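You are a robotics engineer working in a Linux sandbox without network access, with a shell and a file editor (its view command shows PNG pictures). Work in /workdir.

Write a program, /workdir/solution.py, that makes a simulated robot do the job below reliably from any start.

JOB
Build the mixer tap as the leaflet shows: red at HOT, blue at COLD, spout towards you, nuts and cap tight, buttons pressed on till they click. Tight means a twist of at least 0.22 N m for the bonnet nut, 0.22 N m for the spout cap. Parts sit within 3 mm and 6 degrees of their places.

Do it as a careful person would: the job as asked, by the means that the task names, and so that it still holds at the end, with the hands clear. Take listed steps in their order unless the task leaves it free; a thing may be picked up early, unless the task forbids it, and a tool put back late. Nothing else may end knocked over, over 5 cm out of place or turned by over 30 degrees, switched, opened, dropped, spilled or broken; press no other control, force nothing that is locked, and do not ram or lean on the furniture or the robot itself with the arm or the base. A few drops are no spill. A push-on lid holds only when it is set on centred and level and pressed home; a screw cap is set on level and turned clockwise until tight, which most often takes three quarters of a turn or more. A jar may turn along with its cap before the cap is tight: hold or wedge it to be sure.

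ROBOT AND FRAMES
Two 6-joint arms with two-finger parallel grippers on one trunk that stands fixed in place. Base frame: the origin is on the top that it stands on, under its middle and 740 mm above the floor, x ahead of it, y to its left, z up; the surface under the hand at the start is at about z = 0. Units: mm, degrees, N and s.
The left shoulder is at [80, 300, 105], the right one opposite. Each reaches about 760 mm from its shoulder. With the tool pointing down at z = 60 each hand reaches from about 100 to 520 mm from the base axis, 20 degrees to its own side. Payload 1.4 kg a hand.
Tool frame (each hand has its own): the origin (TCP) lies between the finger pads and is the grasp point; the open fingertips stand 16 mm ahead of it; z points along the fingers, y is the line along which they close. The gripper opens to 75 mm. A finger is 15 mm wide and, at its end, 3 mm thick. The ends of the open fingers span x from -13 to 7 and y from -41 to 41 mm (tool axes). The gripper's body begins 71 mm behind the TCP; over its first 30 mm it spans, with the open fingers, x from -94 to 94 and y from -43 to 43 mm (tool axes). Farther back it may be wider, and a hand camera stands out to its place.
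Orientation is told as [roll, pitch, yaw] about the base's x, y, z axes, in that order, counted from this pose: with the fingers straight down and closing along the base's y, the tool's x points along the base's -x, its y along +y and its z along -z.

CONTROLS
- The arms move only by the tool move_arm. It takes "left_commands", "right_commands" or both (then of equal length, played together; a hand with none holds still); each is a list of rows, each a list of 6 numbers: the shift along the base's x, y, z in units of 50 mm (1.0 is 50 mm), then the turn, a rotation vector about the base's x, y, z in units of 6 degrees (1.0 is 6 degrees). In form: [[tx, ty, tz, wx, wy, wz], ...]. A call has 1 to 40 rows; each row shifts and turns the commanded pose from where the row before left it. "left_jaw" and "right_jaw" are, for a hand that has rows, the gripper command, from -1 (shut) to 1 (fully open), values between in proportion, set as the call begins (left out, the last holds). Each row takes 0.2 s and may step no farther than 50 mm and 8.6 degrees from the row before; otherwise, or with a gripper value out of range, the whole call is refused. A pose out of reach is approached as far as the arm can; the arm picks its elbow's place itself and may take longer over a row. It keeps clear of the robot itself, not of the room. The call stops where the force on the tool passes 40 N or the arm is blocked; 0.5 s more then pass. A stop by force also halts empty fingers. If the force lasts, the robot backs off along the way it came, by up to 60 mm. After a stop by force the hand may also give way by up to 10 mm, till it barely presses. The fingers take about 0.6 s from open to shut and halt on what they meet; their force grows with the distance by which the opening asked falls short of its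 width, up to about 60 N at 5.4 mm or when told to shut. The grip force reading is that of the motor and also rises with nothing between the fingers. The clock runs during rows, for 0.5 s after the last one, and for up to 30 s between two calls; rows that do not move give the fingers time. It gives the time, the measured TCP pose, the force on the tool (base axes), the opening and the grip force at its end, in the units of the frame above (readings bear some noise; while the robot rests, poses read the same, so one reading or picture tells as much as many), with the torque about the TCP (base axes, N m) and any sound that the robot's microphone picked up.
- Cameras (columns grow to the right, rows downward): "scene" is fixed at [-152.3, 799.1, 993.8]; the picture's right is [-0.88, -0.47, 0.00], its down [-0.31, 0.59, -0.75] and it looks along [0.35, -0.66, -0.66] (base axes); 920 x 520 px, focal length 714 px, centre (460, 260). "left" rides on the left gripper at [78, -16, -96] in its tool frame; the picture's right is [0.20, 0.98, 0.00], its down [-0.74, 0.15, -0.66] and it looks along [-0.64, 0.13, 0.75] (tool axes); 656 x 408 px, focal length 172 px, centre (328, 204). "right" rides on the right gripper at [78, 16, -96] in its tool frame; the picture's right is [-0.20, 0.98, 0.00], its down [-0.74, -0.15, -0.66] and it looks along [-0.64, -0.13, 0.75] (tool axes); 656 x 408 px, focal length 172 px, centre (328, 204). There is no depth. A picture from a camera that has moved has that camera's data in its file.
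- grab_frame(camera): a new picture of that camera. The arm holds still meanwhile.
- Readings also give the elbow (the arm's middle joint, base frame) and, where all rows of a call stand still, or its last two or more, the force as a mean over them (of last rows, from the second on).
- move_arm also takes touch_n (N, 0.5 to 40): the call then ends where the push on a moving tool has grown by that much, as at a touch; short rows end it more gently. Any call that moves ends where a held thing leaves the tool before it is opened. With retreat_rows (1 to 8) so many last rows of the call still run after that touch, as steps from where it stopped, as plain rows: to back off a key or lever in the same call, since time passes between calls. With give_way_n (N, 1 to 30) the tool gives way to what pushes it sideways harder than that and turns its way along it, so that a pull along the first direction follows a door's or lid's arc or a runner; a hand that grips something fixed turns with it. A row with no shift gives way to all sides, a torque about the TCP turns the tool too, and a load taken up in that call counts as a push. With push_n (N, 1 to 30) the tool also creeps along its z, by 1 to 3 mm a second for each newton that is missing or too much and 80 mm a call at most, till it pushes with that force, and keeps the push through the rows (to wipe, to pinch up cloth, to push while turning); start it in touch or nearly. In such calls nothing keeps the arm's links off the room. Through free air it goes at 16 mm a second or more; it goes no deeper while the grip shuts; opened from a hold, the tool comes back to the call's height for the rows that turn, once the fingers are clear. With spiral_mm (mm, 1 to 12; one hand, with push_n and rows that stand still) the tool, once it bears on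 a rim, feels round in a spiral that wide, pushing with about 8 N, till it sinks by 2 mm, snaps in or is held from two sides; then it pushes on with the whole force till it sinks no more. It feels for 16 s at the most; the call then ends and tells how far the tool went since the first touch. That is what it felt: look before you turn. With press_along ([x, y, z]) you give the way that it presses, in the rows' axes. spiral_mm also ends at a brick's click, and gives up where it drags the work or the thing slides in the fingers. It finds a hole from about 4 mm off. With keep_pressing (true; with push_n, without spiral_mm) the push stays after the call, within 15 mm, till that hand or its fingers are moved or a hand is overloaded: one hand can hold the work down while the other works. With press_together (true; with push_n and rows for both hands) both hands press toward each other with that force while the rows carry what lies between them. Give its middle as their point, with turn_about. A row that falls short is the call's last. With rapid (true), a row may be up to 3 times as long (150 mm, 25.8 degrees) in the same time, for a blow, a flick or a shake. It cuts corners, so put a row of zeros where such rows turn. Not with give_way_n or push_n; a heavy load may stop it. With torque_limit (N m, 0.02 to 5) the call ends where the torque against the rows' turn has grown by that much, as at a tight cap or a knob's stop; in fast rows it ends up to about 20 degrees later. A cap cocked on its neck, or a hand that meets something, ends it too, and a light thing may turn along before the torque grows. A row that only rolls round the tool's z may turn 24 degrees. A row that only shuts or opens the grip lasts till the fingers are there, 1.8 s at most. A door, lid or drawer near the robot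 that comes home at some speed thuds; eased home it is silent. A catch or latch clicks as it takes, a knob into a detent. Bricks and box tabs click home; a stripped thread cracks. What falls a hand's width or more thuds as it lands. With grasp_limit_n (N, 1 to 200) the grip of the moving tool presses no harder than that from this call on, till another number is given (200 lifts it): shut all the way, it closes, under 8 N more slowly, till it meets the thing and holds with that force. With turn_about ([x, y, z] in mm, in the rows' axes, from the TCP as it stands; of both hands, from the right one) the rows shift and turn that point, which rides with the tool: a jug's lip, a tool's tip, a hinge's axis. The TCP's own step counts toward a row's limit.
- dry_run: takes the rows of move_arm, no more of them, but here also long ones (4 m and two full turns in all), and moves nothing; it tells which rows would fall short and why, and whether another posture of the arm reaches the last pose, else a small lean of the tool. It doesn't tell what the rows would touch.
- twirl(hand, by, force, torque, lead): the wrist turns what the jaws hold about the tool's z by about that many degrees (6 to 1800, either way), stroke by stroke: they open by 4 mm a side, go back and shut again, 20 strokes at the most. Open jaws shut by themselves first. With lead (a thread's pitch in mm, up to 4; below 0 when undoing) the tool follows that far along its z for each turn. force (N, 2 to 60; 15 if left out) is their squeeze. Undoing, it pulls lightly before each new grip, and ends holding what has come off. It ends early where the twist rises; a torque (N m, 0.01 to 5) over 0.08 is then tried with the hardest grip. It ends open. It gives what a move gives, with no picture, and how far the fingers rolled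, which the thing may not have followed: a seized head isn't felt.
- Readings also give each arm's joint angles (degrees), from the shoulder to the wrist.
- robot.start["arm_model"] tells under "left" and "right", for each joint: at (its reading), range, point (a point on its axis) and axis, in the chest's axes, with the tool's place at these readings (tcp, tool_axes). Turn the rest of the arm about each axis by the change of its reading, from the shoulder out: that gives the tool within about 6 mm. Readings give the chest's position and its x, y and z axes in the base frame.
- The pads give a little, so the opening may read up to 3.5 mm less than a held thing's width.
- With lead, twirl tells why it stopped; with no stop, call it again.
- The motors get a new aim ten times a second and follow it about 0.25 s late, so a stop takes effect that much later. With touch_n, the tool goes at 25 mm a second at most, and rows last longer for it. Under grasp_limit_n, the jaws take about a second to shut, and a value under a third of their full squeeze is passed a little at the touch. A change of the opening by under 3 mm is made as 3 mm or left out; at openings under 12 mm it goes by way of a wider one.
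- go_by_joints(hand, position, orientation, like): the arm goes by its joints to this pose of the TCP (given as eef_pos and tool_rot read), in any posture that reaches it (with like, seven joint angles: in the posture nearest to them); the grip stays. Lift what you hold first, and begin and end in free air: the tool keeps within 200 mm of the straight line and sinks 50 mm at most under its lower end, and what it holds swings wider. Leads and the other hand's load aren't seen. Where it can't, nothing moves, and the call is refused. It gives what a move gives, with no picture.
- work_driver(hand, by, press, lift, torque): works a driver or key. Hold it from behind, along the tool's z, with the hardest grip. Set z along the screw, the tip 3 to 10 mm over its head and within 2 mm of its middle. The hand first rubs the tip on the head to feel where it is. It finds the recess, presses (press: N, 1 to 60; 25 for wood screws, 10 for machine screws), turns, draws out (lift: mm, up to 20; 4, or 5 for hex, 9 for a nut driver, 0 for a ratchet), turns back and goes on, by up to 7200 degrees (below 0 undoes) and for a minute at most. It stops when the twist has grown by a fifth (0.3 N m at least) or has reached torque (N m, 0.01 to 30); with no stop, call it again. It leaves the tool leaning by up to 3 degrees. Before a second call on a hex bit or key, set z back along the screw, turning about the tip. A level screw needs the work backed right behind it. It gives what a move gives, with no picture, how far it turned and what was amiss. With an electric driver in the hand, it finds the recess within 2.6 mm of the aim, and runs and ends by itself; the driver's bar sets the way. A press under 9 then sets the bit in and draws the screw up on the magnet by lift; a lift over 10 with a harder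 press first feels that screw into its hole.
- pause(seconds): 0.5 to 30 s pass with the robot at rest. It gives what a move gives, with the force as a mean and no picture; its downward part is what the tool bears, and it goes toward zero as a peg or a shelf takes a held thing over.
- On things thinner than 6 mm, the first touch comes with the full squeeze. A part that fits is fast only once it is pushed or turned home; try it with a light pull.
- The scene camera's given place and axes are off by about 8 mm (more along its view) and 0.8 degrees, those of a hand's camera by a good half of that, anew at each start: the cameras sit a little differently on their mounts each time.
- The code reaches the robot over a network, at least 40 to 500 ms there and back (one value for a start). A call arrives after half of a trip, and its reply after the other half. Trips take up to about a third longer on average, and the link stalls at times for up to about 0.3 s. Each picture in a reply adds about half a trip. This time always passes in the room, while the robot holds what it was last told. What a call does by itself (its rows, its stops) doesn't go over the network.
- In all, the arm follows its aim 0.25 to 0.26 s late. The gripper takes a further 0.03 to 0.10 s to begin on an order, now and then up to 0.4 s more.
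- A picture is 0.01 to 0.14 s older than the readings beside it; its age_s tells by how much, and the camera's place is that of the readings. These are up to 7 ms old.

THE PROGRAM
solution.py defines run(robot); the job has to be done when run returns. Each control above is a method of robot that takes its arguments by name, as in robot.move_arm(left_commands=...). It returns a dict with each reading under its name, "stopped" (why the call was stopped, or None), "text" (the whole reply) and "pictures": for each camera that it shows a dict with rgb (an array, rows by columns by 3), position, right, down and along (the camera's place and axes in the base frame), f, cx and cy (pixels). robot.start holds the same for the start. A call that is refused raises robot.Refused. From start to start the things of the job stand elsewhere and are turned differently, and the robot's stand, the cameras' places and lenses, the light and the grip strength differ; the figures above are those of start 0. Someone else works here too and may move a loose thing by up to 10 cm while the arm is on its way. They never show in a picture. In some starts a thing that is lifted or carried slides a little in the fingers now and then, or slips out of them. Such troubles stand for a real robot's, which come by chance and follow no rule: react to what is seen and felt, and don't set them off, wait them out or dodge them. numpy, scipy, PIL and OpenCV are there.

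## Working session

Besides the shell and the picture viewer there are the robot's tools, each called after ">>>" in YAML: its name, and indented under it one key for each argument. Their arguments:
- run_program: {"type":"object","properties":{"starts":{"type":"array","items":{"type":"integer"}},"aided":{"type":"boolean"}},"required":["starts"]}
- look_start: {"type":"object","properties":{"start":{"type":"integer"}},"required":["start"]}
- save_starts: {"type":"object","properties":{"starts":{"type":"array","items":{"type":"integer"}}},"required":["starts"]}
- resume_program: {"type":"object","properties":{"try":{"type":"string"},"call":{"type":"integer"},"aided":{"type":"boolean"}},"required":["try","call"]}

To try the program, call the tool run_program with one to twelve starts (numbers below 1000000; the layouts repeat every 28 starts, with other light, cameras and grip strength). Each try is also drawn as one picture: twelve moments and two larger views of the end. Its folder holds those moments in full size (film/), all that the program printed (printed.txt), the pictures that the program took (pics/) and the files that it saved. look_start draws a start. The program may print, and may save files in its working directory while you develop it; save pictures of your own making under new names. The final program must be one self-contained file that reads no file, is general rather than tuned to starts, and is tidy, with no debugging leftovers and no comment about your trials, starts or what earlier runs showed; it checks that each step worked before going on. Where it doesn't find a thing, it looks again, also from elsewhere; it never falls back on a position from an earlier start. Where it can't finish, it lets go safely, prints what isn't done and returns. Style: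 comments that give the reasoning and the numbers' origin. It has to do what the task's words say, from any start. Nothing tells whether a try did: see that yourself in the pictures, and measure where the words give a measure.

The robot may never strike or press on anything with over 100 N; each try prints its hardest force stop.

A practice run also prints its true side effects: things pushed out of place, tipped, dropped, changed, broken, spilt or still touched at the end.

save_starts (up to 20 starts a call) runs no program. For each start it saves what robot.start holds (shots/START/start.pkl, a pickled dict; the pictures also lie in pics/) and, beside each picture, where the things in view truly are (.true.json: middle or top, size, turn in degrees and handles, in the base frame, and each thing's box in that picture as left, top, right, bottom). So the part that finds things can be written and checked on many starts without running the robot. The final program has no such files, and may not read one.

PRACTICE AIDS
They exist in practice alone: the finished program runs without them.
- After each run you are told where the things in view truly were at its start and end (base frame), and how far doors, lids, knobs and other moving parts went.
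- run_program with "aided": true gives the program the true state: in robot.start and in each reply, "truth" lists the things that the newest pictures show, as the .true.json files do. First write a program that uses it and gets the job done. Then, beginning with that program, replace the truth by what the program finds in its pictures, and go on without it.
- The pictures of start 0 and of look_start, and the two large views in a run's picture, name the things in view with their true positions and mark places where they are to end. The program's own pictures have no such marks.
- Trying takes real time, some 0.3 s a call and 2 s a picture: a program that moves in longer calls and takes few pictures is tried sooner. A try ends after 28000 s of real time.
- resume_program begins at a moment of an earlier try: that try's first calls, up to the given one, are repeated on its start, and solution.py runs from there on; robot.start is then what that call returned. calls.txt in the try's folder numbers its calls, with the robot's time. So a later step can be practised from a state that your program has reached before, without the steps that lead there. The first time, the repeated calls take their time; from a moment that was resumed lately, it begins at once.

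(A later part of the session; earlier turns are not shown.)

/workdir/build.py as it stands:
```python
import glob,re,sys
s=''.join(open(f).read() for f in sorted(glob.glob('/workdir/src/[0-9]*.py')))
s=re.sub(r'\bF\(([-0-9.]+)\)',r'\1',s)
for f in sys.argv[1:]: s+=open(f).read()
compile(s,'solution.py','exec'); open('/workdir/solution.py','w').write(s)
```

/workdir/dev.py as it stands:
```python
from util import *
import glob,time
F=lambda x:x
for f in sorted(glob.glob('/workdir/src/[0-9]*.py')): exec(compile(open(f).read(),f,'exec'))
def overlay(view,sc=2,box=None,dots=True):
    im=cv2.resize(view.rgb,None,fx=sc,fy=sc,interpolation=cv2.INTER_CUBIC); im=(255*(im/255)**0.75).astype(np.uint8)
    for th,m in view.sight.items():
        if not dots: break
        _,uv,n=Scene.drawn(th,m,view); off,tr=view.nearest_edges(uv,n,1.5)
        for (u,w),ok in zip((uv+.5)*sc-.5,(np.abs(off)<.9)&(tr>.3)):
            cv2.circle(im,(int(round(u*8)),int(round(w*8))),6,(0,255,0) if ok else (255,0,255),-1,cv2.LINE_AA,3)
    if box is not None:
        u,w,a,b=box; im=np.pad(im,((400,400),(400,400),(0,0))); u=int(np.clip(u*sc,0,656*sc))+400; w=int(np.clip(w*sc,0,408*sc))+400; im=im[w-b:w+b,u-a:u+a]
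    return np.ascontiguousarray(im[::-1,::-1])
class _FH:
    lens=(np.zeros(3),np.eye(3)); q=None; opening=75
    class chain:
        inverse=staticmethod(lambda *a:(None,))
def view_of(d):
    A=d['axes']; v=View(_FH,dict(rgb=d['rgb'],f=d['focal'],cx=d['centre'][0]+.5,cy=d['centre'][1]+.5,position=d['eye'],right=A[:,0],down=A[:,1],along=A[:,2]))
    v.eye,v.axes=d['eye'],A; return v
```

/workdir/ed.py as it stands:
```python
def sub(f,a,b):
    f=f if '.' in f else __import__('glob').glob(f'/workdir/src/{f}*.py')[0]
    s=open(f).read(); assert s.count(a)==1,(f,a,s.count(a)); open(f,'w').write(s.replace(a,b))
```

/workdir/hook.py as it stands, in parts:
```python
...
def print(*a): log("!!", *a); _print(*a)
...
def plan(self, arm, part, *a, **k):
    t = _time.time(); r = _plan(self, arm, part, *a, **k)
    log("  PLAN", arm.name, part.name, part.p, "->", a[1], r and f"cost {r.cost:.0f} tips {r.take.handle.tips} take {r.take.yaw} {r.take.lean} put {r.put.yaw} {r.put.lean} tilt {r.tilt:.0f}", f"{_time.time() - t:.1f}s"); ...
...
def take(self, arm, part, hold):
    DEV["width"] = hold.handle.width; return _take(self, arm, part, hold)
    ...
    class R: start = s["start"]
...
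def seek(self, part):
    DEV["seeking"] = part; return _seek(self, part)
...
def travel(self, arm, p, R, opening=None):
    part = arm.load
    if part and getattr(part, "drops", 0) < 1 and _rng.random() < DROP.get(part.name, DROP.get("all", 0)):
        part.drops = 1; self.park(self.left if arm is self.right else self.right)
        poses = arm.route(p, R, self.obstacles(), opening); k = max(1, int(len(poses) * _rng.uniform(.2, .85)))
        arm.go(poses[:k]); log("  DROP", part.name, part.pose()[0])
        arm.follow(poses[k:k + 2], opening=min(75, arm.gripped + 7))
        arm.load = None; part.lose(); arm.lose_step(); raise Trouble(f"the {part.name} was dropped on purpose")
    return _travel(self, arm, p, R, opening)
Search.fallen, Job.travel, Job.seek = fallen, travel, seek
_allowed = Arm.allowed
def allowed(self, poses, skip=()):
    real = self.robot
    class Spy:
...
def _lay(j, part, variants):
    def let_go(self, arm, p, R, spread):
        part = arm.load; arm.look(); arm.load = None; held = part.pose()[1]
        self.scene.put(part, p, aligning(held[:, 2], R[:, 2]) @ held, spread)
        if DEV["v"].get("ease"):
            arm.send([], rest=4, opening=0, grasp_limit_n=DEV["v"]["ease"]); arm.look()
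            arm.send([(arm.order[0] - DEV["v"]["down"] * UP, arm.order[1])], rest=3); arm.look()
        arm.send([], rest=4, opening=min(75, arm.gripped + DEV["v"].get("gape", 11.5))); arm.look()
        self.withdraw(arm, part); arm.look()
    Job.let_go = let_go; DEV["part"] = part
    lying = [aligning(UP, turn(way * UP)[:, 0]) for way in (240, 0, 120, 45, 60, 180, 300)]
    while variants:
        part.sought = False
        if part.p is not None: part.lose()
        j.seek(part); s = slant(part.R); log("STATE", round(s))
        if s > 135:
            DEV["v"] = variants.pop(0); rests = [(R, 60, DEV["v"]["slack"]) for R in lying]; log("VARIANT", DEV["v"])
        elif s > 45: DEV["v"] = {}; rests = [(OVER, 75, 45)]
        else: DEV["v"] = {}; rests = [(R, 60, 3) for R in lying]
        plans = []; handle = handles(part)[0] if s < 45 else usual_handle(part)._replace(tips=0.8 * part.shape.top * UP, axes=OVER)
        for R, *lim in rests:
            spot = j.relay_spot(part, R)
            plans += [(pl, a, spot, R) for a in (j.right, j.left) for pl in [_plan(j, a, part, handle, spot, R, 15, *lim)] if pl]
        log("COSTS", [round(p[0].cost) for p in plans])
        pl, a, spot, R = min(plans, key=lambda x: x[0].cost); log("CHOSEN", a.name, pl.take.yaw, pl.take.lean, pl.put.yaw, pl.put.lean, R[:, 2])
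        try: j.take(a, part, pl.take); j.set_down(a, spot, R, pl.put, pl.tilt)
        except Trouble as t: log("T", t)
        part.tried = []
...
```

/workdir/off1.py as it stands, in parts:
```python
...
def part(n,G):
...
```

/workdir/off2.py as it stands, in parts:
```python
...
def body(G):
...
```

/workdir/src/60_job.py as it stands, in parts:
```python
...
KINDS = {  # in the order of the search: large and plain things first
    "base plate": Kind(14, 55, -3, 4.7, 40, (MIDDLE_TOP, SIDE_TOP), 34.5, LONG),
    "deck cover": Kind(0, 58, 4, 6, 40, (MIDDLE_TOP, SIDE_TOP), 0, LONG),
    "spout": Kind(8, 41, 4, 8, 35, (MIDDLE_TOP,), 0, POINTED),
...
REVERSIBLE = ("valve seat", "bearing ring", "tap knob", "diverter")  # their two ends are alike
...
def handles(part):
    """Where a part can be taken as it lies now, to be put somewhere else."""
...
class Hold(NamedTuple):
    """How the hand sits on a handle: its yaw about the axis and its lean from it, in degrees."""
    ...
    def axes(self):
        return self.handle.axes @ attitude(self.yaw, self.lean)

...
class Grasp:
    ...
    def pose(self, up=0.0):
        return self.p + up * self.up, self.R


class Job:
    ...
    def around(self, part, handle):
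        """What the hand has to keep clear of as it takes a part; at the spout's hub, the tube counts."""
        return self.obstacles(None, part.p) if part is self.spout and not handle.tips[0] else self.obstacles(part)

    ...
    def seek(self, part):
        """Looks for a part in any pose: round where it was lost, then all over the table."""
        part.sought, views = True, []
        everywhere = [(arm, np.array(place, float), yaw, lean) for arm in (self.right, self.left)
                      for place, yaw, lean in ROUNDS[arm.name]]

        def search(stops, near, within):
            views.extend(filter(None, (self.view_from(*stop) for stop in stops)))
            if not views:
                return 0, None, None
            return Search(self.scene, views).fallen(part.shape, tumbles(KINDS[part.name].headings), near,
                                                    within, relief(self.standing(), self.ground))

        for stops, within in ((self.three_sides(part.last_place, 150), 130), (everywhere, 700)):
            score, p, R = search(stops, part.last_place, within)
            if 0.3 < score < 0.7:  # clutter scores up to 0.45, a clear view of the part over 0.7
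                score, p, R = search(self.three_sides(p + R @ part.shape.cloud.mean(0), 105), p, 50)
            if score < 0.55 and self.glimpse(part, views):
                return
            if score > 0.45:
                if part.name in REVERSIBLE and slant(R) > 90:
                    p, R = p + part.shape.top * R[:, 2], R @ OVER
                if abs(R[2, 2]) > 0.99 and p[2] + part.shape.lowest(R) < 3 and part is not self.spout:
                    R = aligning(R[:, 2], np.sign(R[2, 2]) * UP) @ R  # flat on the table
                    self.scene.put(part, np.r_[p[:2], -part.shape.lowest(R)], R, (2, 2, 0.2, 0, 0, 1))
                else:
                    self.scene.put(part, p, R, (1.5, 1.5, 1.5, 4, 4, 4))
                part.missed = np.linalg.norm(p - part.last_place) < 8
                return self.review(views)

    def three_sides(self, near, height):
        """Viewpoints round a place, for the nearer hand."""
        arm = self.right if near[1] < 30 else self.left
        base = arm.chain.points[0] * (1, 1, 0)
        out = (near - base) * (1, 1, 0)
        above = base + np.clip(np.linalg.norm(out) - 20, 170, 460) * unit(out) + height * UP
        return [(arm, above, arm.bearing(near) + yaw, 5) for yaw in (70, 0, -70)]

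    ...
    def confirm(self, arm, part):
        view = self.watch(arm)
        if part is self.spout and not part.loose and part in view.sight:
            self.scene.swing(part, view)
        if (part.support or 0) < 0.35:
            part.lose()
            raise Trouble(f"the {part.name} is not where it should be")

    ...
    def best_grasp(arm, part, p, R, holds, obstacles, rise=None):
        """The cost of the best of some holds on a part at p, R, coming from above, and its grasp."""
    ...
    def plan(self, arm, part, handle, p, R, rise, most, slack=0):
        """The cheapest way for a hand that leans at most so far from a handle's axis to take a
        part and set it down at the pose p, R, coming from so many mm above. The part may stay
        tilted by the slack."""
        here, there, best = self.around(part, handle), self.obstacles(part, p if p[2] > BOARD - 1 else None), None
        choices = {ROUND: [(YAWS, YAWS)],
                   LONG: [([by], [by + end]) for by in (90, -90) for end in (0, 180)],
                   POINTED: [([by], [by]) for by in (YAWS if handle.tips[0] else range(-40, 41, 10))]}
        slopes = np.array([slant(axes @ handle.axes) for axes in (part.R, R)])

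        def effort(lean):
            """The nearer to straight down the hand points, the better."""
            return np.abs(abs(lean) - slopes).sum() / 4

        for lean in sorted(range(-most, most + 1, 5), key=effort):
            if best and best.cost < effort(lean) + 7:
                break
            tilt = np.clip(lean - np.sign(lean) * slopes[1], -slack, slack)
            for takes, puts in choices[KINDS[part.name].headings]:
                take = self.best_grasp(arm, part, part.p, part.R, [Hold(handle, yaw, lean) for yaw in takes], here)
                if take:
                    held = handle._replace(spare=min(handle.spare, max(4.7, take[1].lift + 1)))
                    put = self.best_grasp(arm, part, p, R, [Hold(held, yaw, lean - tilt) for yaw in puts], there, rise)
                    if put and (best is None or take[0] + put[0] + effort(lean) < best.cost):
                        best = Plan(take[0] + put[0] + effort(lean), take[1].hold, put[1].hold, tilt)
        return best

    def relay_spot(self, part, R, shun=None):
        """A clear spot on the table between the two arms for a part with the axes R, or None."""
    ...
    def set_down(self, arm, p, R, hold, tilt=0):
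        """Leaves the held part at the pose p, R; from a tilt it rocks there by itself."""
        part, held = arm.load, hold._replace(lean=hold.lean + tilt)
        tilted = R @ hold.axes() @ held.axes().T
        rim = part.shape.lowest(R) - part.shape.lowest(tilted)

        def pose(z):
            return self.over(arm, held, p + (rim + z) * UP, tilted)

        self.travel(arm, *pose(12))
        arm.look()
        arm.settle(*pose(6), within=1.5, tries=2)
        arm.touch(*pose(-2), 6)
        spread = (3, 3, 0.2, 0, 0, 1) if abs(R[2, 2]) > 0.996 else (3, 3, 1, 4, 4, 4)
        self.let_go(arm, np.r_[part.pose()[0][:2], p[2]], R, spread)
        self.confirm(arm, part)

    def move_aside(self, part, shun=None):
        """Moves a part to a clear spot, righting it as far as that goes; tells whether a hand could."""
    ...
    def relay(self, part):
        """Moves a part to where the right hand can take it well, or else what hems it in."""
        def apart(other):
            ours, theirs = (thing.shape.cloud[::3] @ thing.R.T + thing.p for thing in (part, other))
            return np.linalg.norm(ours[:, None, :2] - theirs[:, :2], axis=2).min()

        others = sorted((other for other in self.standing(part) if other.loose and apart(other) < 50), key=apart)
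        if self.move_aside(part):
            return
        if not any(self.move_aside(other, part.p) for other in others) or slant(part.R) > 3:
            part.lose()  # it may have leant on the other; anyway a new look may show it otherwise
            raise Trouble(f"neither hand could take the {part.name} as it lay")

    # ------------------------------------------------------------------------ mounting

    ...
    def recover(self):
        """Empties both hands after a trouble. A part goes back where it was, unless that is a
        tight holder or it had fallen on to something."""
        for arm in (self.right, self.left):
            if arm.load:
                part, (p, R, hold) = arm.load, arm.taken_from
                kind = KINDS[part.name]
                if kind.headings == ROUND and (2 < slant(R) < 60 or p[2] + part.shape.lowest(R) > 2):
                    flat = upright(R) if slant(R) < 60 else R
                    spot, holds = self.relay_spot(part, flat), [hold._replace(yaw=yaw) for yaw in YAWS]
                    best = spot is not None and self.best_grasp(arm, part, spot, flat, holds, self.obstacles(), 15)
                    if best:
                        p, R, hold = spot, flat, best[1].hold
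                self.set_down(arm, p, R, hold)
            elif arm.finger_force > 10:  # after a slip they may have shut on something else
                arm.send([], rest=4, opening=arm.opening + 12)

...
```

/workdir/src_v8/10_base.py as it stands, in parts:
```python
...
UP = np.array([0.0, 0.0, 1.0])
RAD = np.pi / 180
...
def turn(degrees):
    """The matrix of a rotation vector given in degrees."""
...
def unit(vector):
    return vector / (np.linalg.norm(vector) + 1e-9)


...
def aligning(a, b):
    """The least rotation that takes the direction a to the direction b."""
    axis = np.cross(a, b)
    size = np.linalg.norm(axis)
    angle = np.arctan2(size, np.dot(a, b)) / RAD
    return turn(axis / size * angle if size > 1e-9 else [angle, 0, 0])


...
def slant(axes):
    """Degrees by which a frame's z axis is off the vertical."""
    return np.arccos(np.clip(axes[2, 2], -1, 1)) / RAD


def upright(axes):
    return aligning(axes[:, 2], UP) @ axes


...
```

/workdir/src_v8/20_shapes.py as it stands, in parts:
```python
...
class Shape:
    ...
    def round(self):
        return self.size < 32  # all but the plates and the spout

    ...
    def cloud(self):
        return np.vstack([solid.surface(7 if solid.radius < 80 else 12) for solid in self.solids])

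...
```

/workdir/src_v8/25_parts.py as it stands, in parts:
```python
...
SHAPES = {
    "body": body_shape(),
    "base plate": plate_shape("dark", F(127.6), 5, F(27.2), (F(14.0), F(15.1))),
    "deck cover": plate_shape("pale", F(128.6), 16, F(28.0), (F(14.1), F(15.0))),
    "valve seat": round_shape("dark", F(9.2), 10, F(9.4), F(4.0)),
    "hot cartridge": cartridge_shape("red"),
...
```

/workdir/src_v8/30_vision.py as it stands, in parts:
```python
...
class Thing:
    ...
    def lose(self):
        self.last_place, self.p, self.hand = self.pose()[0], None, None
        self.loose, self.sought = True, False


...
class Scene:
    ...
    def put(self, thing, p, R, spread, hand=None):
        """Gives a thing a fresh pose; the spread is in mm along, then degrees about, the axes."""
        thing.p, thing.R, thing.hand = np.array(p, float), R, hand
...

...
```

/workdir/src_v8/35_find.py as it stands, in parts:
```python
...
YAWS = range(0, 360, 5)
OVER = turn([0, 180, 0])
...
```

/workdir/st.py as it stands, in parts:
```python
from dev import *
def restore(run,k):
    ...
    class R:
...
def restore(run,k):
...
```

```bash
cd /workdir; export OMP_NUM_THREADS=1; cat > t33.py <<'E'
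from st import *
j=restore('026_start183','_seek6')
seat=[p for p in j.parts if p.p is None][0]
print(j.body.p, [(p.name,p.p.round(1)) for p in j.parts[:2]], SHAPES['deck cover'].cloud.min(0), SHAPES['deck cover'].cloud.max(0),SHAPES['base plate'].cloud.min(0), SHAPES['base plate'].cloud.max(0))
for p,ax in (((286.3,-235.3,39.4),(0.99,-.13,-.03)),((296.2,-236.6,39.1),(-0.99,.13,.03)),((286.3,-235.3,39.4),(1,0,0)),((296.3,-235.3,39.4),(-1,0,0))):
    j.scene.put(seat,np.array(p),aligning(UP,unit(np.array(ax,float))),(1,)*6); seat.tried=[]
    h=handles(seat)[0]; ob=j.around(seat,h)
    for tips in (5,3,7):
        hh=h._replace(tips=tips*UP); ok=[]
        for lean in range(-120,121,5):
            b=j.best_grasp(j.right,seat,seat.p,seat.R,[Hold(hh,y,lean) for y in YAWS],ob)
            if b: ok.append((lean,round(b[0])))
        print(ax,tips,ok)
E
python3 t33.py
```

```text
[ 326.4 -190.8    0. ] [('base plate', array([ 326.2, -190.3,   29.9])), ('deck cover', array([ 326. , -191.1,   35.4]))] [ -27.5 -128.1    0. ] [ 27.5 128.1  16. ] [ -26.7 -127.1    0. ] [ 26.7 127.1   5. ]
(0.99, -0.13, -0.03) 5 []
(0.99, -0.13, -0.03) 3 []
(0.99, -0.13, -0.03) 7 []
(-0.99, 0.13, 0.03) 5 [(-60, 49), (-55, 37), (-50, 36), (-45, 30), (-40, 24), (-35, 42)]
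(-0.99, 0.13, 0.03) 3 [(-55, 58), (-50, 33), (-45, 32), (-40, 46), (-35, 45)]
(-0.99, 0.13, 0.03) 7 [(-75, 57), (-70, 54), (-65, 51), (-60, 26), (-55, 24), (-50, 19), (-45, 19), (-40, 16), (-35, 19)]
(1, 0, 0) 5 []
(1, 0, 0) 3 []
(1, 0, 0) 7 []
(-1, 0, 0) 5 [(-60, 41), (-55, 41), (-50, 18), (-45, 20), (-40, 20), (-35, 42)]
(-1, 0, 0) 3 [(-60, 49), (-55, 47), (-50, 41), (-45, 42), (-40, 20), (-35, 20)]
(-1, 0, 0) 7 [(-70, 50), (-65, 41), (-60, 18), (-55, 18), (-50, 10), (-45, 14), (-40, 15), (-35, 20)]
```

```bash
cd /workdir; export OMP_NUM_THREADS=1; grep -n "class Thing" -A42 src/20_shapes.py; cat > e2.py <<'E'
from ed import sub
sub('60','''        lying = [aligning(UP, turn(way * UP)[:, 0]) for way in (240, 0, 120, 45, 60, 180, 300)]
        radius = part.shape.cloud[:, 0].max()
        if slant(part.R) > 135:  # on its side it rocks back if its middle leans by some 2 mm
            return [(R, 60, 1.1 / radius / RAD) for R in lying] + [(OVER, 55, 0)]
        tipping = np.arctan2(radius, part.shape.top / 2) / RAD
        return [(upright(part.R), 75, 0.45 * tipping)] + [(R, 120, 0) for R in lying]
''','''        ways = [turn(way * UP)[:, 0] for way in (240, 0, 120, 45, 60, 180, 300)]
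        lying = [aligning(UP, way) for way in ways]
        if slant(part.R) > 135:  # its top is heavy and chamfered: a few degrees short, it falls back
            beyond = [aligning(UP, unit(way + 2 * RAD * UP)) for way in ways]
            return [(R, 60, 0) for R in beyond + lying] + [(R, 60, 3) for R in lying] + [(OVER, 55, 0)]
        tipping = np.arctan2(part.shape.cloud[:, 0].max(), part.shape.top / 2) / RAD
        return [(upright(part.R), 75, 0.45 * tipping)] + [(R, 120, 0) for R in lying]
''')
sub('60','''                    put = self.best_grasp(arm, part, p, R, [Hold(held, yaw, lean - tilt) for yaw in puts], there, rise)
''','''                    holds = [Hold(held, yaw, lean - tilt) for yaw in puts]
                    if part is not self.spout:  # a finger that is underneath would tip it as it opens
                        holds = [hold for hold in holds if abs((R @ hold.axes())[2, 1]) < 0.2]
                    put = self.best_grasp(arm, part, p, R, holds, there, rise)
''')
sub('60','''        self.let_go(arm, np.r_[part.pose()[0][:2], p[2]], R, spread)
        self.confirm(arm, part)
''','''        self.let_go(arm, np.r_[part.pose()[0][:2], p[2]], R, spread)
''')
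sub('60','''                    part.lose()
                    self.seek(part)
                if part.p is None:
''','''                    part.lose()
                    self.seek(part)
                else:
                    self.confirm(arm, part)
                if part.p is None:
''')
sub('60','''                self.set_down(arm, p, R, hold)
''','''                self.set_down(arm, p, R, hold)
                self.confirm(arm, part)
''')
sub('60','''        if self.move_aside(part):
            return
''','''        if self.move_aside(part):
            return
        if part.name in REVERSIBLE and slant(part.R) > 60:  # its other end may be freer
            self.scene.put(part, *reversed_pose(part.shape, part.p, part.R), FALLEN)
            if self.move_aside(part):
                return
''')
sub('60','''                    p, R = p + part.shape.top * R[:, 2], R @ OVER
''','''                    p, R = reversed_pose(part.shape, p, R)
''')
sub('60','''self.scene.put(part, p, R, (1.5, 1.5, 1.5, 4, 4, 4))''','''self.scene.put(part, p, R, FALLEN)''')
sub('60','''        for stops, within in ((self.three_sides(part.last_place, 150), 130), (everywhere, 700)):
''','''        # Clutter scores up to 0.45, a clear view of the part over 0.7; the last guess is worth a try anyway.
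        for stops, within, enough in ((self.three_sides(part.last_place, 150), 130, 0.45), (everywhere, 700, 0.35)):
''')
sub('60','''            if 0.3 < score < 0.7:  # clutter scores up to 0.45, a clear view of the part over 0.7
''','''            if 0.3 < score < 0.7:
''')
sub('60','''            if score > 0.45:
                if part.name in REV''','''            if score > enough:
                if part.name in REV''')
E
sed -n '/def either_end/,/^    def [a-z]/p' src/35_find.py; grep -n "(2, 2, 0.2, 0, 0, 1)\|0.2, 0, 0, 1)" src/* | cut -c1-140
```

```text
    def either_end(self, shape, p, R, heights):
        """Fits a round shape both ways up and gives the better: (share of edges met, p, R).

        On the bare table it cannot stand tilted, and the wrong way up it would seem to float."""
        middle, half = p + shape.top / 2 * R[:, 2], shape.top / 2
        flat = (abs(R[2, 2]) > 0.8 and p[2] + shape.lowest(R) < 8
                and not under(heights, middle + circle(shape.cloud[:, 0].max() - 1, 0)).any())
        if flat:
            middle, R = np.r_[middle[:2], half], np.eye(3)
        guesses = [Thing("guess", shape, middle - half * axes[:, 2], axes) for axes in (R, R @ OVER)]
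        found = [self.refine(self.nudge(guess)[1] if flat else guess, tilts=not flat) for guess in guesses]
        floats = [flat * (p[2] + shape.lowest(R)) for _, p, R in found]
        best = np.argmax([fit[0] / (1 + (height / 6) ** 2) for fit, height in zip(found, floats)])
        return found[best][0], found[best][1] - floats[best] * UP, found[best][2]

    @staticmethod
    def before_table(view, steep):
src/60_job.py:211:            self.scene.put(part, *max(found, key=lambda guess: guess[0] * guess[1] ** 2)[2:], (2, 2, 0.2, 0, 0, 1))
src/60_job.py:226:            self.scene.put(part, *max(found, key=lambda guess: guess[0] * guess[1] ** 2)[2:], (10, 10, 0.2, 0, 0, 1))
src/60_job.py:254:                    self.scene.put(part, np.r_[p[:2], -part.shape.lowest(R)], R, (2, 2, 0.2, 0, 0, 1))
src/60_job.py:495:        spread = (3, 3, 0.2, 0, 0, 1) if abs(R[2, 2]) > 0.996 else (3, 3, 1, 4, 4, 4)
```

```bash
cd /workdir; export OMP_NUM_THREADS=1; cat >> e2.py <<'E'
sub('60','''THREAD = 2  # mm a turn
''','''THREAD = 2  # mm a turn
# How unsure a part's pose is when the search has found it: mm along and degrees about x, y and z.
ON_TABLE, FALLEN = (2, 2, 0.2, 0, 0, 1), (1.5, 1.5, 1.5, 4, 4, 4)
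''')
sub('60','''[2:], (2, 2, 0.2, 0, 0, 1))''','''[2:], ON_TABLE)''')
sub('60','''R, (2, 2, 0.2, 0, 0, 1))''','''R, ON_TABLE)''')
sub('60','''def usual_handle(part):''','''def reversed_pose(shape, p, R):
    """The pose of a round shape with its two ends swapped."""
    return p + shape.top * R[:, 2], R @ OVER


def usual_handle(part):''')
E
python3 e2.py; cat t30.py; cat t18.py | head -30
```

```text
from st import *
import sys
np.set_printoptions(suppress=True,precision=1,linewidth=220)
name=sys.argv[1]
for sl in map(float,sys.argv[2:]):
    j=restore('026_start182',18 if name=='spout cap' else 6); part=[t for t in j.parts if t.name==name][-1]; part.tried=[]; part.loose=True
    part.R=OVER; part.p=j.relay_spot(part,OVER); out=[]
    for way in range(0,360,30):
        R=turn(way*UP)@turn([0,sl,0]); spot=j.relay_spot(part,R)
        pl=[(j.plan(a,part,handles(part)[0],spot,R,15,70,0),a) for a in (j.left,j.right)]; pl=[x for x in pl if x[0]]
        if pl: p,a=min(pl,key=lambda x:x[0].cost); out.append(f'{way}:{a.name[0]}{p.cost:.0f}/{p.take.lean}')
    print(name,sl,*out,flush=True)
# can a toppled / inverted part be righted? t18.py RUN k names nplaces
from st import *
import sys
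np.set_printoptions(suppress=True,precision=0,linewidth=220)
run,k=sys.argv[1],int(sys.argv[2])
for name in sys.argv[3].split(','):
  for at in [(240,0),(200,-150),(430,-100),(350,100),(220,-330),(400,-400)][:int(sys.argv[4])]:
    res=[]; t=time.time()
    for hd in [None,0,90,180,270]:
        j=restore(run,k); part=[p for p in j.parts if p.name==name][0]; part.loose=True; part.tried=[]
        for o in j.parts:
            if o.loose and o is not part and o.p is not None and np.linalg.norm(o.p[:2]-at)<60: o.p=None
        part.R=OVER if hd is None else aligning(UP,np.array([np.cos(hd*RAD),np.sin(hd*RAD),0])); part.p=np.r_[at,-part.shape.lowest(part.R)]
        out=''; cur=[None]
        def take(arm,part,hold):
            global out; out+=f'{arm.name[0]}{hold.lean}'+('' if part.name==name else '*'); cur[0]=part
        def set_down(arm,p,R,hold,tilt=0):
            global out; cur[0].p,cur[0].R=p,R; out+='U' if slant(R)<5 else 'L' if slant(R)<130 else 'I'
        j.take,j.set_down,j.seek=take,set_down,lambda p:None; part.lose=lambda:None
        try:
            for _ in range(4):
                if slant(part.R)>5: j.relay(part)
        except Trouble: out+='X'
        res.append(out)
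    print(name,at,*res,f'{time.time()-t:.0f}s',flush=True)
```

```bash
cd /workdir; export OMP_NUM_THREADS=1; sed -i 's/j.take,j.set_down,j.seek=take,set_down,lambda p:None/j.take,j.set_down,j.seek,j.confirm=take,set_down,lambda p:None,lambda *a:None/; s/out+=.U. if slant(R)<5 else .L. if/out+="U" if slant(R)<5 else f"L{slant(R):.0f}" if/' t18.py; (timeout 560 python3 t18.py 026_start182 6 "bonnet nut,hot button" 3 > o1.txt 2>&1 &) ; timeout 560 python3 t18.py 026_start182 6 "spout cap,bell cover" 3; sleep 5; cat o1.txt
```

```text
spout cap (240, 0) r-40L90l70U l70U l-45U r-45U r-45U 16s
spout cap (200, -150) r-40L90l70U l95L90r-45U r65U r-45U r-50U 24s
spout cap (430, -100) l45L90l60U l100L90r-45U l-45U r-65U r-60U 55s
bell cover (240, 0) r-40L88l75U l75U l-45U r-40U r-40U 7s
bell cover (200, -150) r-40L88l75U l100L90r-40U r60U r-40U r-50U 12s
bell cover (430, -100) l50L88r75U l105L90r-40U l-40U r-65U r-55U 18s
bonnet nut (240, 0) r-40L90l75U l75U r75U r-45U r-45U 16s
bonnet nut (200, -150) r-40L90l75U l95L90r-45U r65U r-45U r-50U 23s
bonnet nut (430, -100) l45L90r75U l100L90r-45U r75U r-65U r-60U 55s
```

```bash
cd /workdir; export OMP_NUM_THREADS=1; sleep 30; cat o1.txt | tail -3; (python3 feas.py odd 1 0.0 > fo.txt 2>&1 &); timeout 540 python3 feas.py even 1 0.0 > fe.txt 2>&1; cat fo.txt fe.txt | cut -c1-260
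```

```text
bonnet nut (240, 0) r-40L90l75U l75U r75U r-45U r-45U 16s
bonnet nut (200, -150) r-40L90l75U l95L90r-45U r65U r-45U r-50U 23s
bonnet nut (430, -100) l45L90r75U l100L90r-45U r75U r-65U r-60U 55s
1 025_start169 r15 r0 r0 r0 l0,r0 l0,r0 r0 r0 r5 r0 l0,r5 l15,r0 r5 r0 l0,r0 r0 r15 r0 r0 58s
3 024_start143 r15 r0 r0 r0 l0,r0 l0,r0 r0 r0 r0 r0 l0,r0 l30,r0 r0 r0 l0,r0 r0 r0 r0 r-5 57s
5 022_start145 r15 r0 r0 r0 l0,r0 l0,r0 r0 r0 r5 r0 l0,r5 l5,r0 r0 r0 l0,r0 r0 r5 r0 r0 61s
7 026_start175 r20 r0 r0 r0 l0,r0 l0,r0 r0 r0 r0 r0 l0,r0 l0,r0 r0 r0 l0,r0 r0 r0 r5 r0 60s
9 025_start177 r15 r0 r0 r0 l0,r0 l0,r0 r5 r0 r5 r0 l10,r0 l0,r0 r0 r0 l0,r0 r0 r10 r0 r-30,r0 67s
11 026_start179 r25 r0 r0 r0 l0,r0 l0,r0 r0 r0 r0 r0 l0,r0 l30,r0 r0 r0 l0,r0 r0 r5 r0 r0 55s
13 025_start181 r25 r0 r0 r0 l0,r0 l0,r0 r5 r0 r5 r0 l0,r5 l5,r0 r5 r0 l0,r0 r0 r5 r0 r0 49s
15 026_start183 r25 r0 r0 r0 l0,r0 l0,r0 r0 r0 r0 r0 l25,r0 l0,r0 r0 r0 l0,r0 r0 r15 r-5 r0 36s
17 026_start185 r20 r0 r0 r0 l0,r0 l0,r0 r0 r0 r5 r0 l0,r0 l20,r0 r0 r0 l0,r0 r0 r0 r0 r-5 40s
19 026_start187 r20 r0 r0 r0 l0,r0 l0,r0 r0 r0 r0 r0 l0,r0 l20,r0 r0 r0 l0,r0 r0 r15 r0 r5 37s
0 026_start168 r25 r0 r0 r0 l0,r0 l0,r0 r0 r0 r0 r0 l0,r0 l5,r0 r0 r-5 l0,r0 r0 r20 r0 r-5 55s
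2 025_start170 r20 r0 r0 r0 l0,r0 l0,r0 r0 r0 r0 r0 l0,r0 l0,r0 r0 r0 l0,r0 r0 r5 r0 r0 59s
4 026_start172 r20 r0 r0 r0 l0,r0 l0,r0 r0 r0 r0 r0 l-5,r0 l25,r0 r0 r0 l0,r0 r0 r0 r0 r0 56s
6 025_start174 r25 r0 r0 r0 l0,r0 l0,r0 r0 r0 r0 r0 l45,r0 l0,r0 r0 r0 l0,r0 r0 r0 r0 r-5 52s
8 022_start148 r20 r0 r0 r0 l0,r0 l0,r0 r0 r0 r0 r0 l0,r0 l0,r0 r0 r0 l0,r0 r0 r15 r0 r0 55s
10 022_start150 r25 r0 r0 r0 l0,r0 l0,r0 r0 r0 r0 r0 l0,r0 l20,r0 r0 r0 l0,r0 r0 r0 r0 r0 54s
12 025_start180 r20 r0 r0 r0 l0,r0 l0,r0 r0 r0 r5 r0 l0,r0 l20,r0 r0 r0 l0,r0 r0 r15 r0 r0 55s
14 026_start182 r20 r0 r0 r0 l0,r0 l0,r0 r0 r0 r0 r0 l20,r0 l0,r0 r0 r0 l0,r0 r0 r0 r-5 r0 36s
16 026_start184 r10 r0 r0 r0 l0,r0 l0,r0 r0 r0 r0 r0 l0,r0 l20,r0 r0 r0 l0,r0 r0 r0 r0 r0 35s
18 026_start186 r25 r0 r0 r0 l0,r0 l0,r0 r5 r0 r5 r0 l0,r5 l0,r0 r5 r0 l0,r0 r0 r105T,r0 r0 r0 44s
20 026_start188 r20 r0 r0 r0 l0,r0 l0,r0 r0 r0 r5 r0 l15,r0 l0,r0 r0 r0 l0,r0 r-5 r5 r0 r0 36s
```

```bash
cd /workdir; export OMP_NUM_THREADS=1; (python3 feas.py 22,24,26 1 0.0 > fe2.txt 2>&1 &); sleep 130; tail -4 fo.txt | cut -c1-200; cat fe2.txt | cut -c1-200; cat o1.txt | tail -3
```

```text
21 024_start161 r25 r0 r0 r0 l0,r0 l0,r0 r0 r0 r5 r0 l0,r0 l15,r0 r0 r0 l0,r0 r0 r0 r0 r0 40s
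23 024_start163 r20 r0 r0 r0 l0,r0 l0,r0 r0 r0 r0 r0 l0,r0 l10,r0 r0 r0 l0,r0 r0 r0 r0 r0 39s
25 024_start165 r25 r0 r0 r0 l0,r0 l0,r0 r0 r0 r0 r0 l0,r0 l20,r0 r0 r0 l0,r0 r0 r0 r0 r0 37s
27 024_start167 r20 r0 r0 r0 l0,r0 l0,r0 r0 r0 r0 r0 l0,r0 l10,r0 r0 r0 l0,r0 r0 r35 r0 r5 38s
22 024_start162 r20 r0 r0 r0 l0,r0 l0,r0 r0 r0 r0 r0 l0,r0 l20,r0 r0 r0 l0,r0 r0 r5 r0 r0 41s
24 024_start164 r20 r0 r0 r0 l0,r0 l0,r0 r0 r0 r0 r0 l0,r0 l10,r0 r0 r0 l0,r0 r0 r20 r0 r0 39s
26 022_start166 r25 r0 r0 r0 l0,r0 l0,r0 r5 r0 r5 r0 l0,r5 l45,r0 r0 r0 l0,r0 r0 r5 r0 r0 35s
bonnet nut (430, -100) l45L90r75U l100L90r-45U r75U r-65U r-60U 55s
hot button (240, 0) r0Ir0Ir0Ir0I l70U l-50U r-50U r-50U 129s
hot button (200, -150) r0Ir0Ir0Ir0I l90L90r-50U r65U r-50U r-55U 190s
```

```bash
cd /workdir; export OMP_NUM_THREADS=1; cat > e3.py <<'E'
from ed import sub
sub('60','''        lying = [aligning(UP, way) for way in ways]
        if slant(part.R) > 135:  # its top is heavy and chamfered: a few degrees short, it falls back
            beyond = [aligning(UP, unit(way + 2 * RAD * UP)) for way in ways]
            return [(R, 60, 0) for R in beyond + lying] + [(R, 60, 3) for R in lying] + [(OVER, 55, 0)]
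        tipping = np.arctan2(part.shape.cloud[:, 0].max(), part.shape.top / 2) / RAD
''','''        lying, radius = [aligning(UP, way) for way in ways], part.shape.cloud[:, 0].max()
        if slant(part.R) > 135:  # its top is heavy and chamfered: it falls back if its middle leans by 2 mm
            beyond = [aligning(UP, unit(way + 2 * RAD * UP)) for way in ways]
            return ([(R, 60, 0) for R in beyond + lying] + [(R, 60, 1.1 / radius / RAD) for R in lying]
                    + [(OVER, 55, 0)])
        tipping = np.arctan2(radius, part.shape.top / 2) / RAD
''')
E
python3 e3.py; timeout 300 python3 t18.py 026_start182 6 "hot button" 2; git --version 2>/dev/null; cp -r src src_v9
```

```text
hot button (240, 0) r0Ir0Ir0Ir0I l70U l-50U r-50U r-50U 110s
hot button (200, -150) r0Ir0Ir0Ir0I l90L90r-50U r65U r-50U r-55U 132s
```

```bash
cd /workdir; export OMP_NUM_THREADS=1; cat src/10_base.py | head -60; ./lg.sh 026_start185 16 200 | head -0; grep -n "cannot reach" -B6 -A6 runs/026_start185/log.txt | sed -e "s/'//g; s/  */ /g" | cut -c1-200 | grep -v "PLAN.*None" | head -30
```

```text
"""Builds the mixer tap of the leaflet."""
import re
from functools import cached_property, lru_cache, partial
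from itertools import product
from typing import NamedTuple

import cv2
import numpy as np
from scipy.spatial import ConvexHull
from scipy.spatial.transform import Rotation

UP = np.array([0.0, 0.0, 1.0])
RAD = np.pi / 180
TOOL_DOWN = np.diag([-1.0, 1.0, -1.0])  # the tool's axes at roll = pitch = yaw = 0
MIDDLE_OF_TABLE = np.array([300.0, -100.0, 0.0])
JOINTS = [0, 1, 3, 4, 5, 6]             # the third of the seven listed joints never moves


class Trouble(Exception):
    """A step did not work; the message says what is amiss."""


def turn(degrees):
    """The matrix of a rotation vector given in degrees."""
    angle = np.linalg.norm(degrees)
    if angle < 1e-9:
        return np.eye(3)
    x, y, z = np.asarray(degrees) / angle
    k = np.array([[0, -z, y], [z, 0, -x], [-y, x, 0]])
    return np.eye(3) + np.sin(angle * RAD) * k + (1 - np.cos(angle * RAD)) * k @ k


def turn_of(matrix):
    return Rotation.from_matrix(matrix).as_rotvec(degrees=True)


def unit(vector):
    return vector / (np.linalg.norm(vector) + 1e-9)


def distance(points, a, b):
    """The least distance of some points from the straight line between a and b."""
    shares = np.clip((points - a) @ (b - a) / ((b - a) @ (b - a)), 0, 1)
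    return np.linalg.norm(points - a - shares[:, None] * (b - a), axis=1).min()


def aligning(a, b):
    """The least rotation that takes the direction a to the direction b."""
    axis = np.cross(a, b)
    size = np.linalg.norm(axis)
    angle = np.arctan2(size, np.dot(a, b)) / RAD
    return turn(axis / size * angle if size > 1e-9 else [angle, 0, 0])


def attitude(yaw, lean=0.0):
    """Tool axes: fingers down, leaning about their closing line (tips away from the camera)."""
    return turn(yaw * UP) @ turn([0, -lean, 0]) @ TOOL_DOWN


def heading(axes):
1020- 1922 #988 l travel/travel 22 tcp [-80.6 229.4 40. ] F [-0.1 0.7 -0.5] w 18.0 g 53.6 foot [-27.3 200.5 15.6]
1021- LOOK 293 move_aside/set_down spout sup 0.77 at [-28.7 199. 15.1] tilt [-7.6 7.9] hd -38.9 sw 0.26 inhand [-57.2 -7.5 30.7] 14.4 
1022- 1923 #990 l set_down/settle 3 tcp [-82.2 232. 31.2] F [ 1. -0.6 -2.2] w 18.0 g 53.9 foot [-29.5 202.3 6.8]
1023- 1924 #991 l set_down/settle 3 tcp [-81. 234.4 33.1] F [-0.1 -1.5 -1.4] w 18.0 g 53.9 foot [-28. 204.8 8.8]
1024- 1926 #992 l set_down/touch 6 {touch_n: 6} tcp [-80.9 237.9 29. ] F [-0.5 -1.1 1.2] w 18.0 g 54.1 foot [-28.2 208.3 4.3]
1025- 1928 #993 l set_down/let_go 4 {left_jaw: -0.21} tcp [-80.7 237.1 28.5] F [-0.3 0.9 0.4] w 29.0 g 0.1
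1026:!! Trouble: the left hand cannot reach [215. 20. 60.].
1027- PLAN right spout [295.3 17.2 3.8] -> [ 323.1 -191.1 59.3] cost 20 tips [0. 0. 4.] take -10 10 put -10 10.0 tilt 0 0.4s
1028- 1934 #995 l travel/park 22 tcp [-111.7 602.8 166.6] F [-0.5 -0.3 -1.6] w 29.0 g 0.0
1029- 1938 #997 r travel/travel 19 {right_jaw: 0.68} tcp [-36. 210.1 61.6] F [1.2 1.4 1.6] w 63.0 g 0.1
1030- LOOK 294 take/approach spout sup 0.78 at [-29.5 207.9 3.7] tilt [-8.1 6.1] hd -39.7 sw 0.24 {bonnet nut: 0.37}
1031- 1941 #999 r take/approach 6 tcp [-33. 211.2 26.7] F [-0.3 0.7 1.5] w 63.0 g 0.1
1032- LOOK 295 take/approach spout sup 0.76 at [-29. 207.2 2.7] tilt [-7.8 6.1] hd -39.8 sw 0.33 {bonnet nut: 0.19}
```

```bash
cd /workdir; export OMP_NUM_THREADS=1; sed -i "s#glob.glob('/workdir/src/\[0-9\]\*.py')#glob.glob('/workdir/'+__import__('os').environ.get('SRC','src')+'/[0-9]*.py')#" dev.py; grep -n SRC dev.py | cut -c1-80; cat > t34.py <<'E'
from st import *
import sys
np.set_printoptions(suppress=True,precision=1,linewidth=220)
j=restore(sys.argv[1],int(sys.argv[2])); part=[t for t in j.parts if t.name=='hot button'][-1]; part.tried=[]; part.loose=True
part.R=OVER; part.p=j.relay_spot(part,OVER); print(part.p, part.shape.top, part.shape.cloud[:,0].max(), handles(part)[0].tips)
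for slack in (3,6,9,12):
    out=[]
    for way in (240,0,120,45,60,180,300):
        R=aligning(UP,turn(way*UP)[:,0]); spot=j.relay_spot(part,R)
        pl=[(j.plan(a,part,handles(part)[0],spot,R,15,60,slack),a) for a in (j.left,j.right)]; pl=[x for x in pl if x[0]]
        if pl: p,a=min(pl,key=lambda x:x[0].cost); out.append(f'{way}:{a.name[0]}{p.cost:.0f}/{p.take.lean}/{p.put.yaw}')
    print(slack,*out,flush=True)
E
(SRC=src_v8 python3 t34.py 026_start182 12 > o1.txt &); python3 t34.py 026_start182 12; sleep 3; cat o1.txt
```

```text
4:for f in sorted(glob.glob('/workdir/'+__import__('os').environ.get('SRC','src'
[240.   0.  12.] 12.0 9.807852804032304 [0.  0.  9.6]
3
6
9 0:r44/-35/0 45:l36/45/135 60:r40/-35/300 300:l41/-35/60
12 0:r36/-35/0 45:r34/-35/315 60:r33/-35/300 300:l34/-35/60
[240.   0.  12.] 12.0 9.807852804032304 [0.  0.  9.6]
3
6
9 0:r44/-35/0 45:l36/45/135 60:r40/-35/300 300:l41/-35/60
12 0:r36/-35/0 45:r34/-35/315 60:r33/-35/300 300:l34/-35/60
```

```bash
cd /workdir; export OMP_NUM_THREADS=1; cat > e4.py <<'E'
from ed import sub
sub('60','''            return ([(R, 60, 0) for R in beyond + lying] + [(R, 60, 1.1 / radius / RAD) for R in lying]
                    + [(OVER, 55, 0)])
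''','''            short = [(R, 60, off / radius / RAD) for off in (1.1, 1.7) for R in lying]
            return [(R, 60, 0) for R in beyond + lying] + short + [(OVER, 55, 0)]
''')
E
python3 e4.py; python3 build.py hook.py; cp src/* src_v9/; (timeout 300 python3 t18.py 026_start182 12 "hot button" 1 > o1.txt &); python3 smoke.py 019_start119 2>&1 | tail -3 | cut -c1-200; cat o1.txt
```

```text
!! The tap is built.
END real 73s [('base plate', array([ 0. ,  0. , 30.6])), ('deck cover', array([ 0. ,  0. , 35.2])), ('valve seat', array([  0., 100.,  38.])), ('valve seat', array([  -0.
The tap is built.
hot button (240, 0) r-35L90l70U l70U l-50U r-50U r-50U 36s
```

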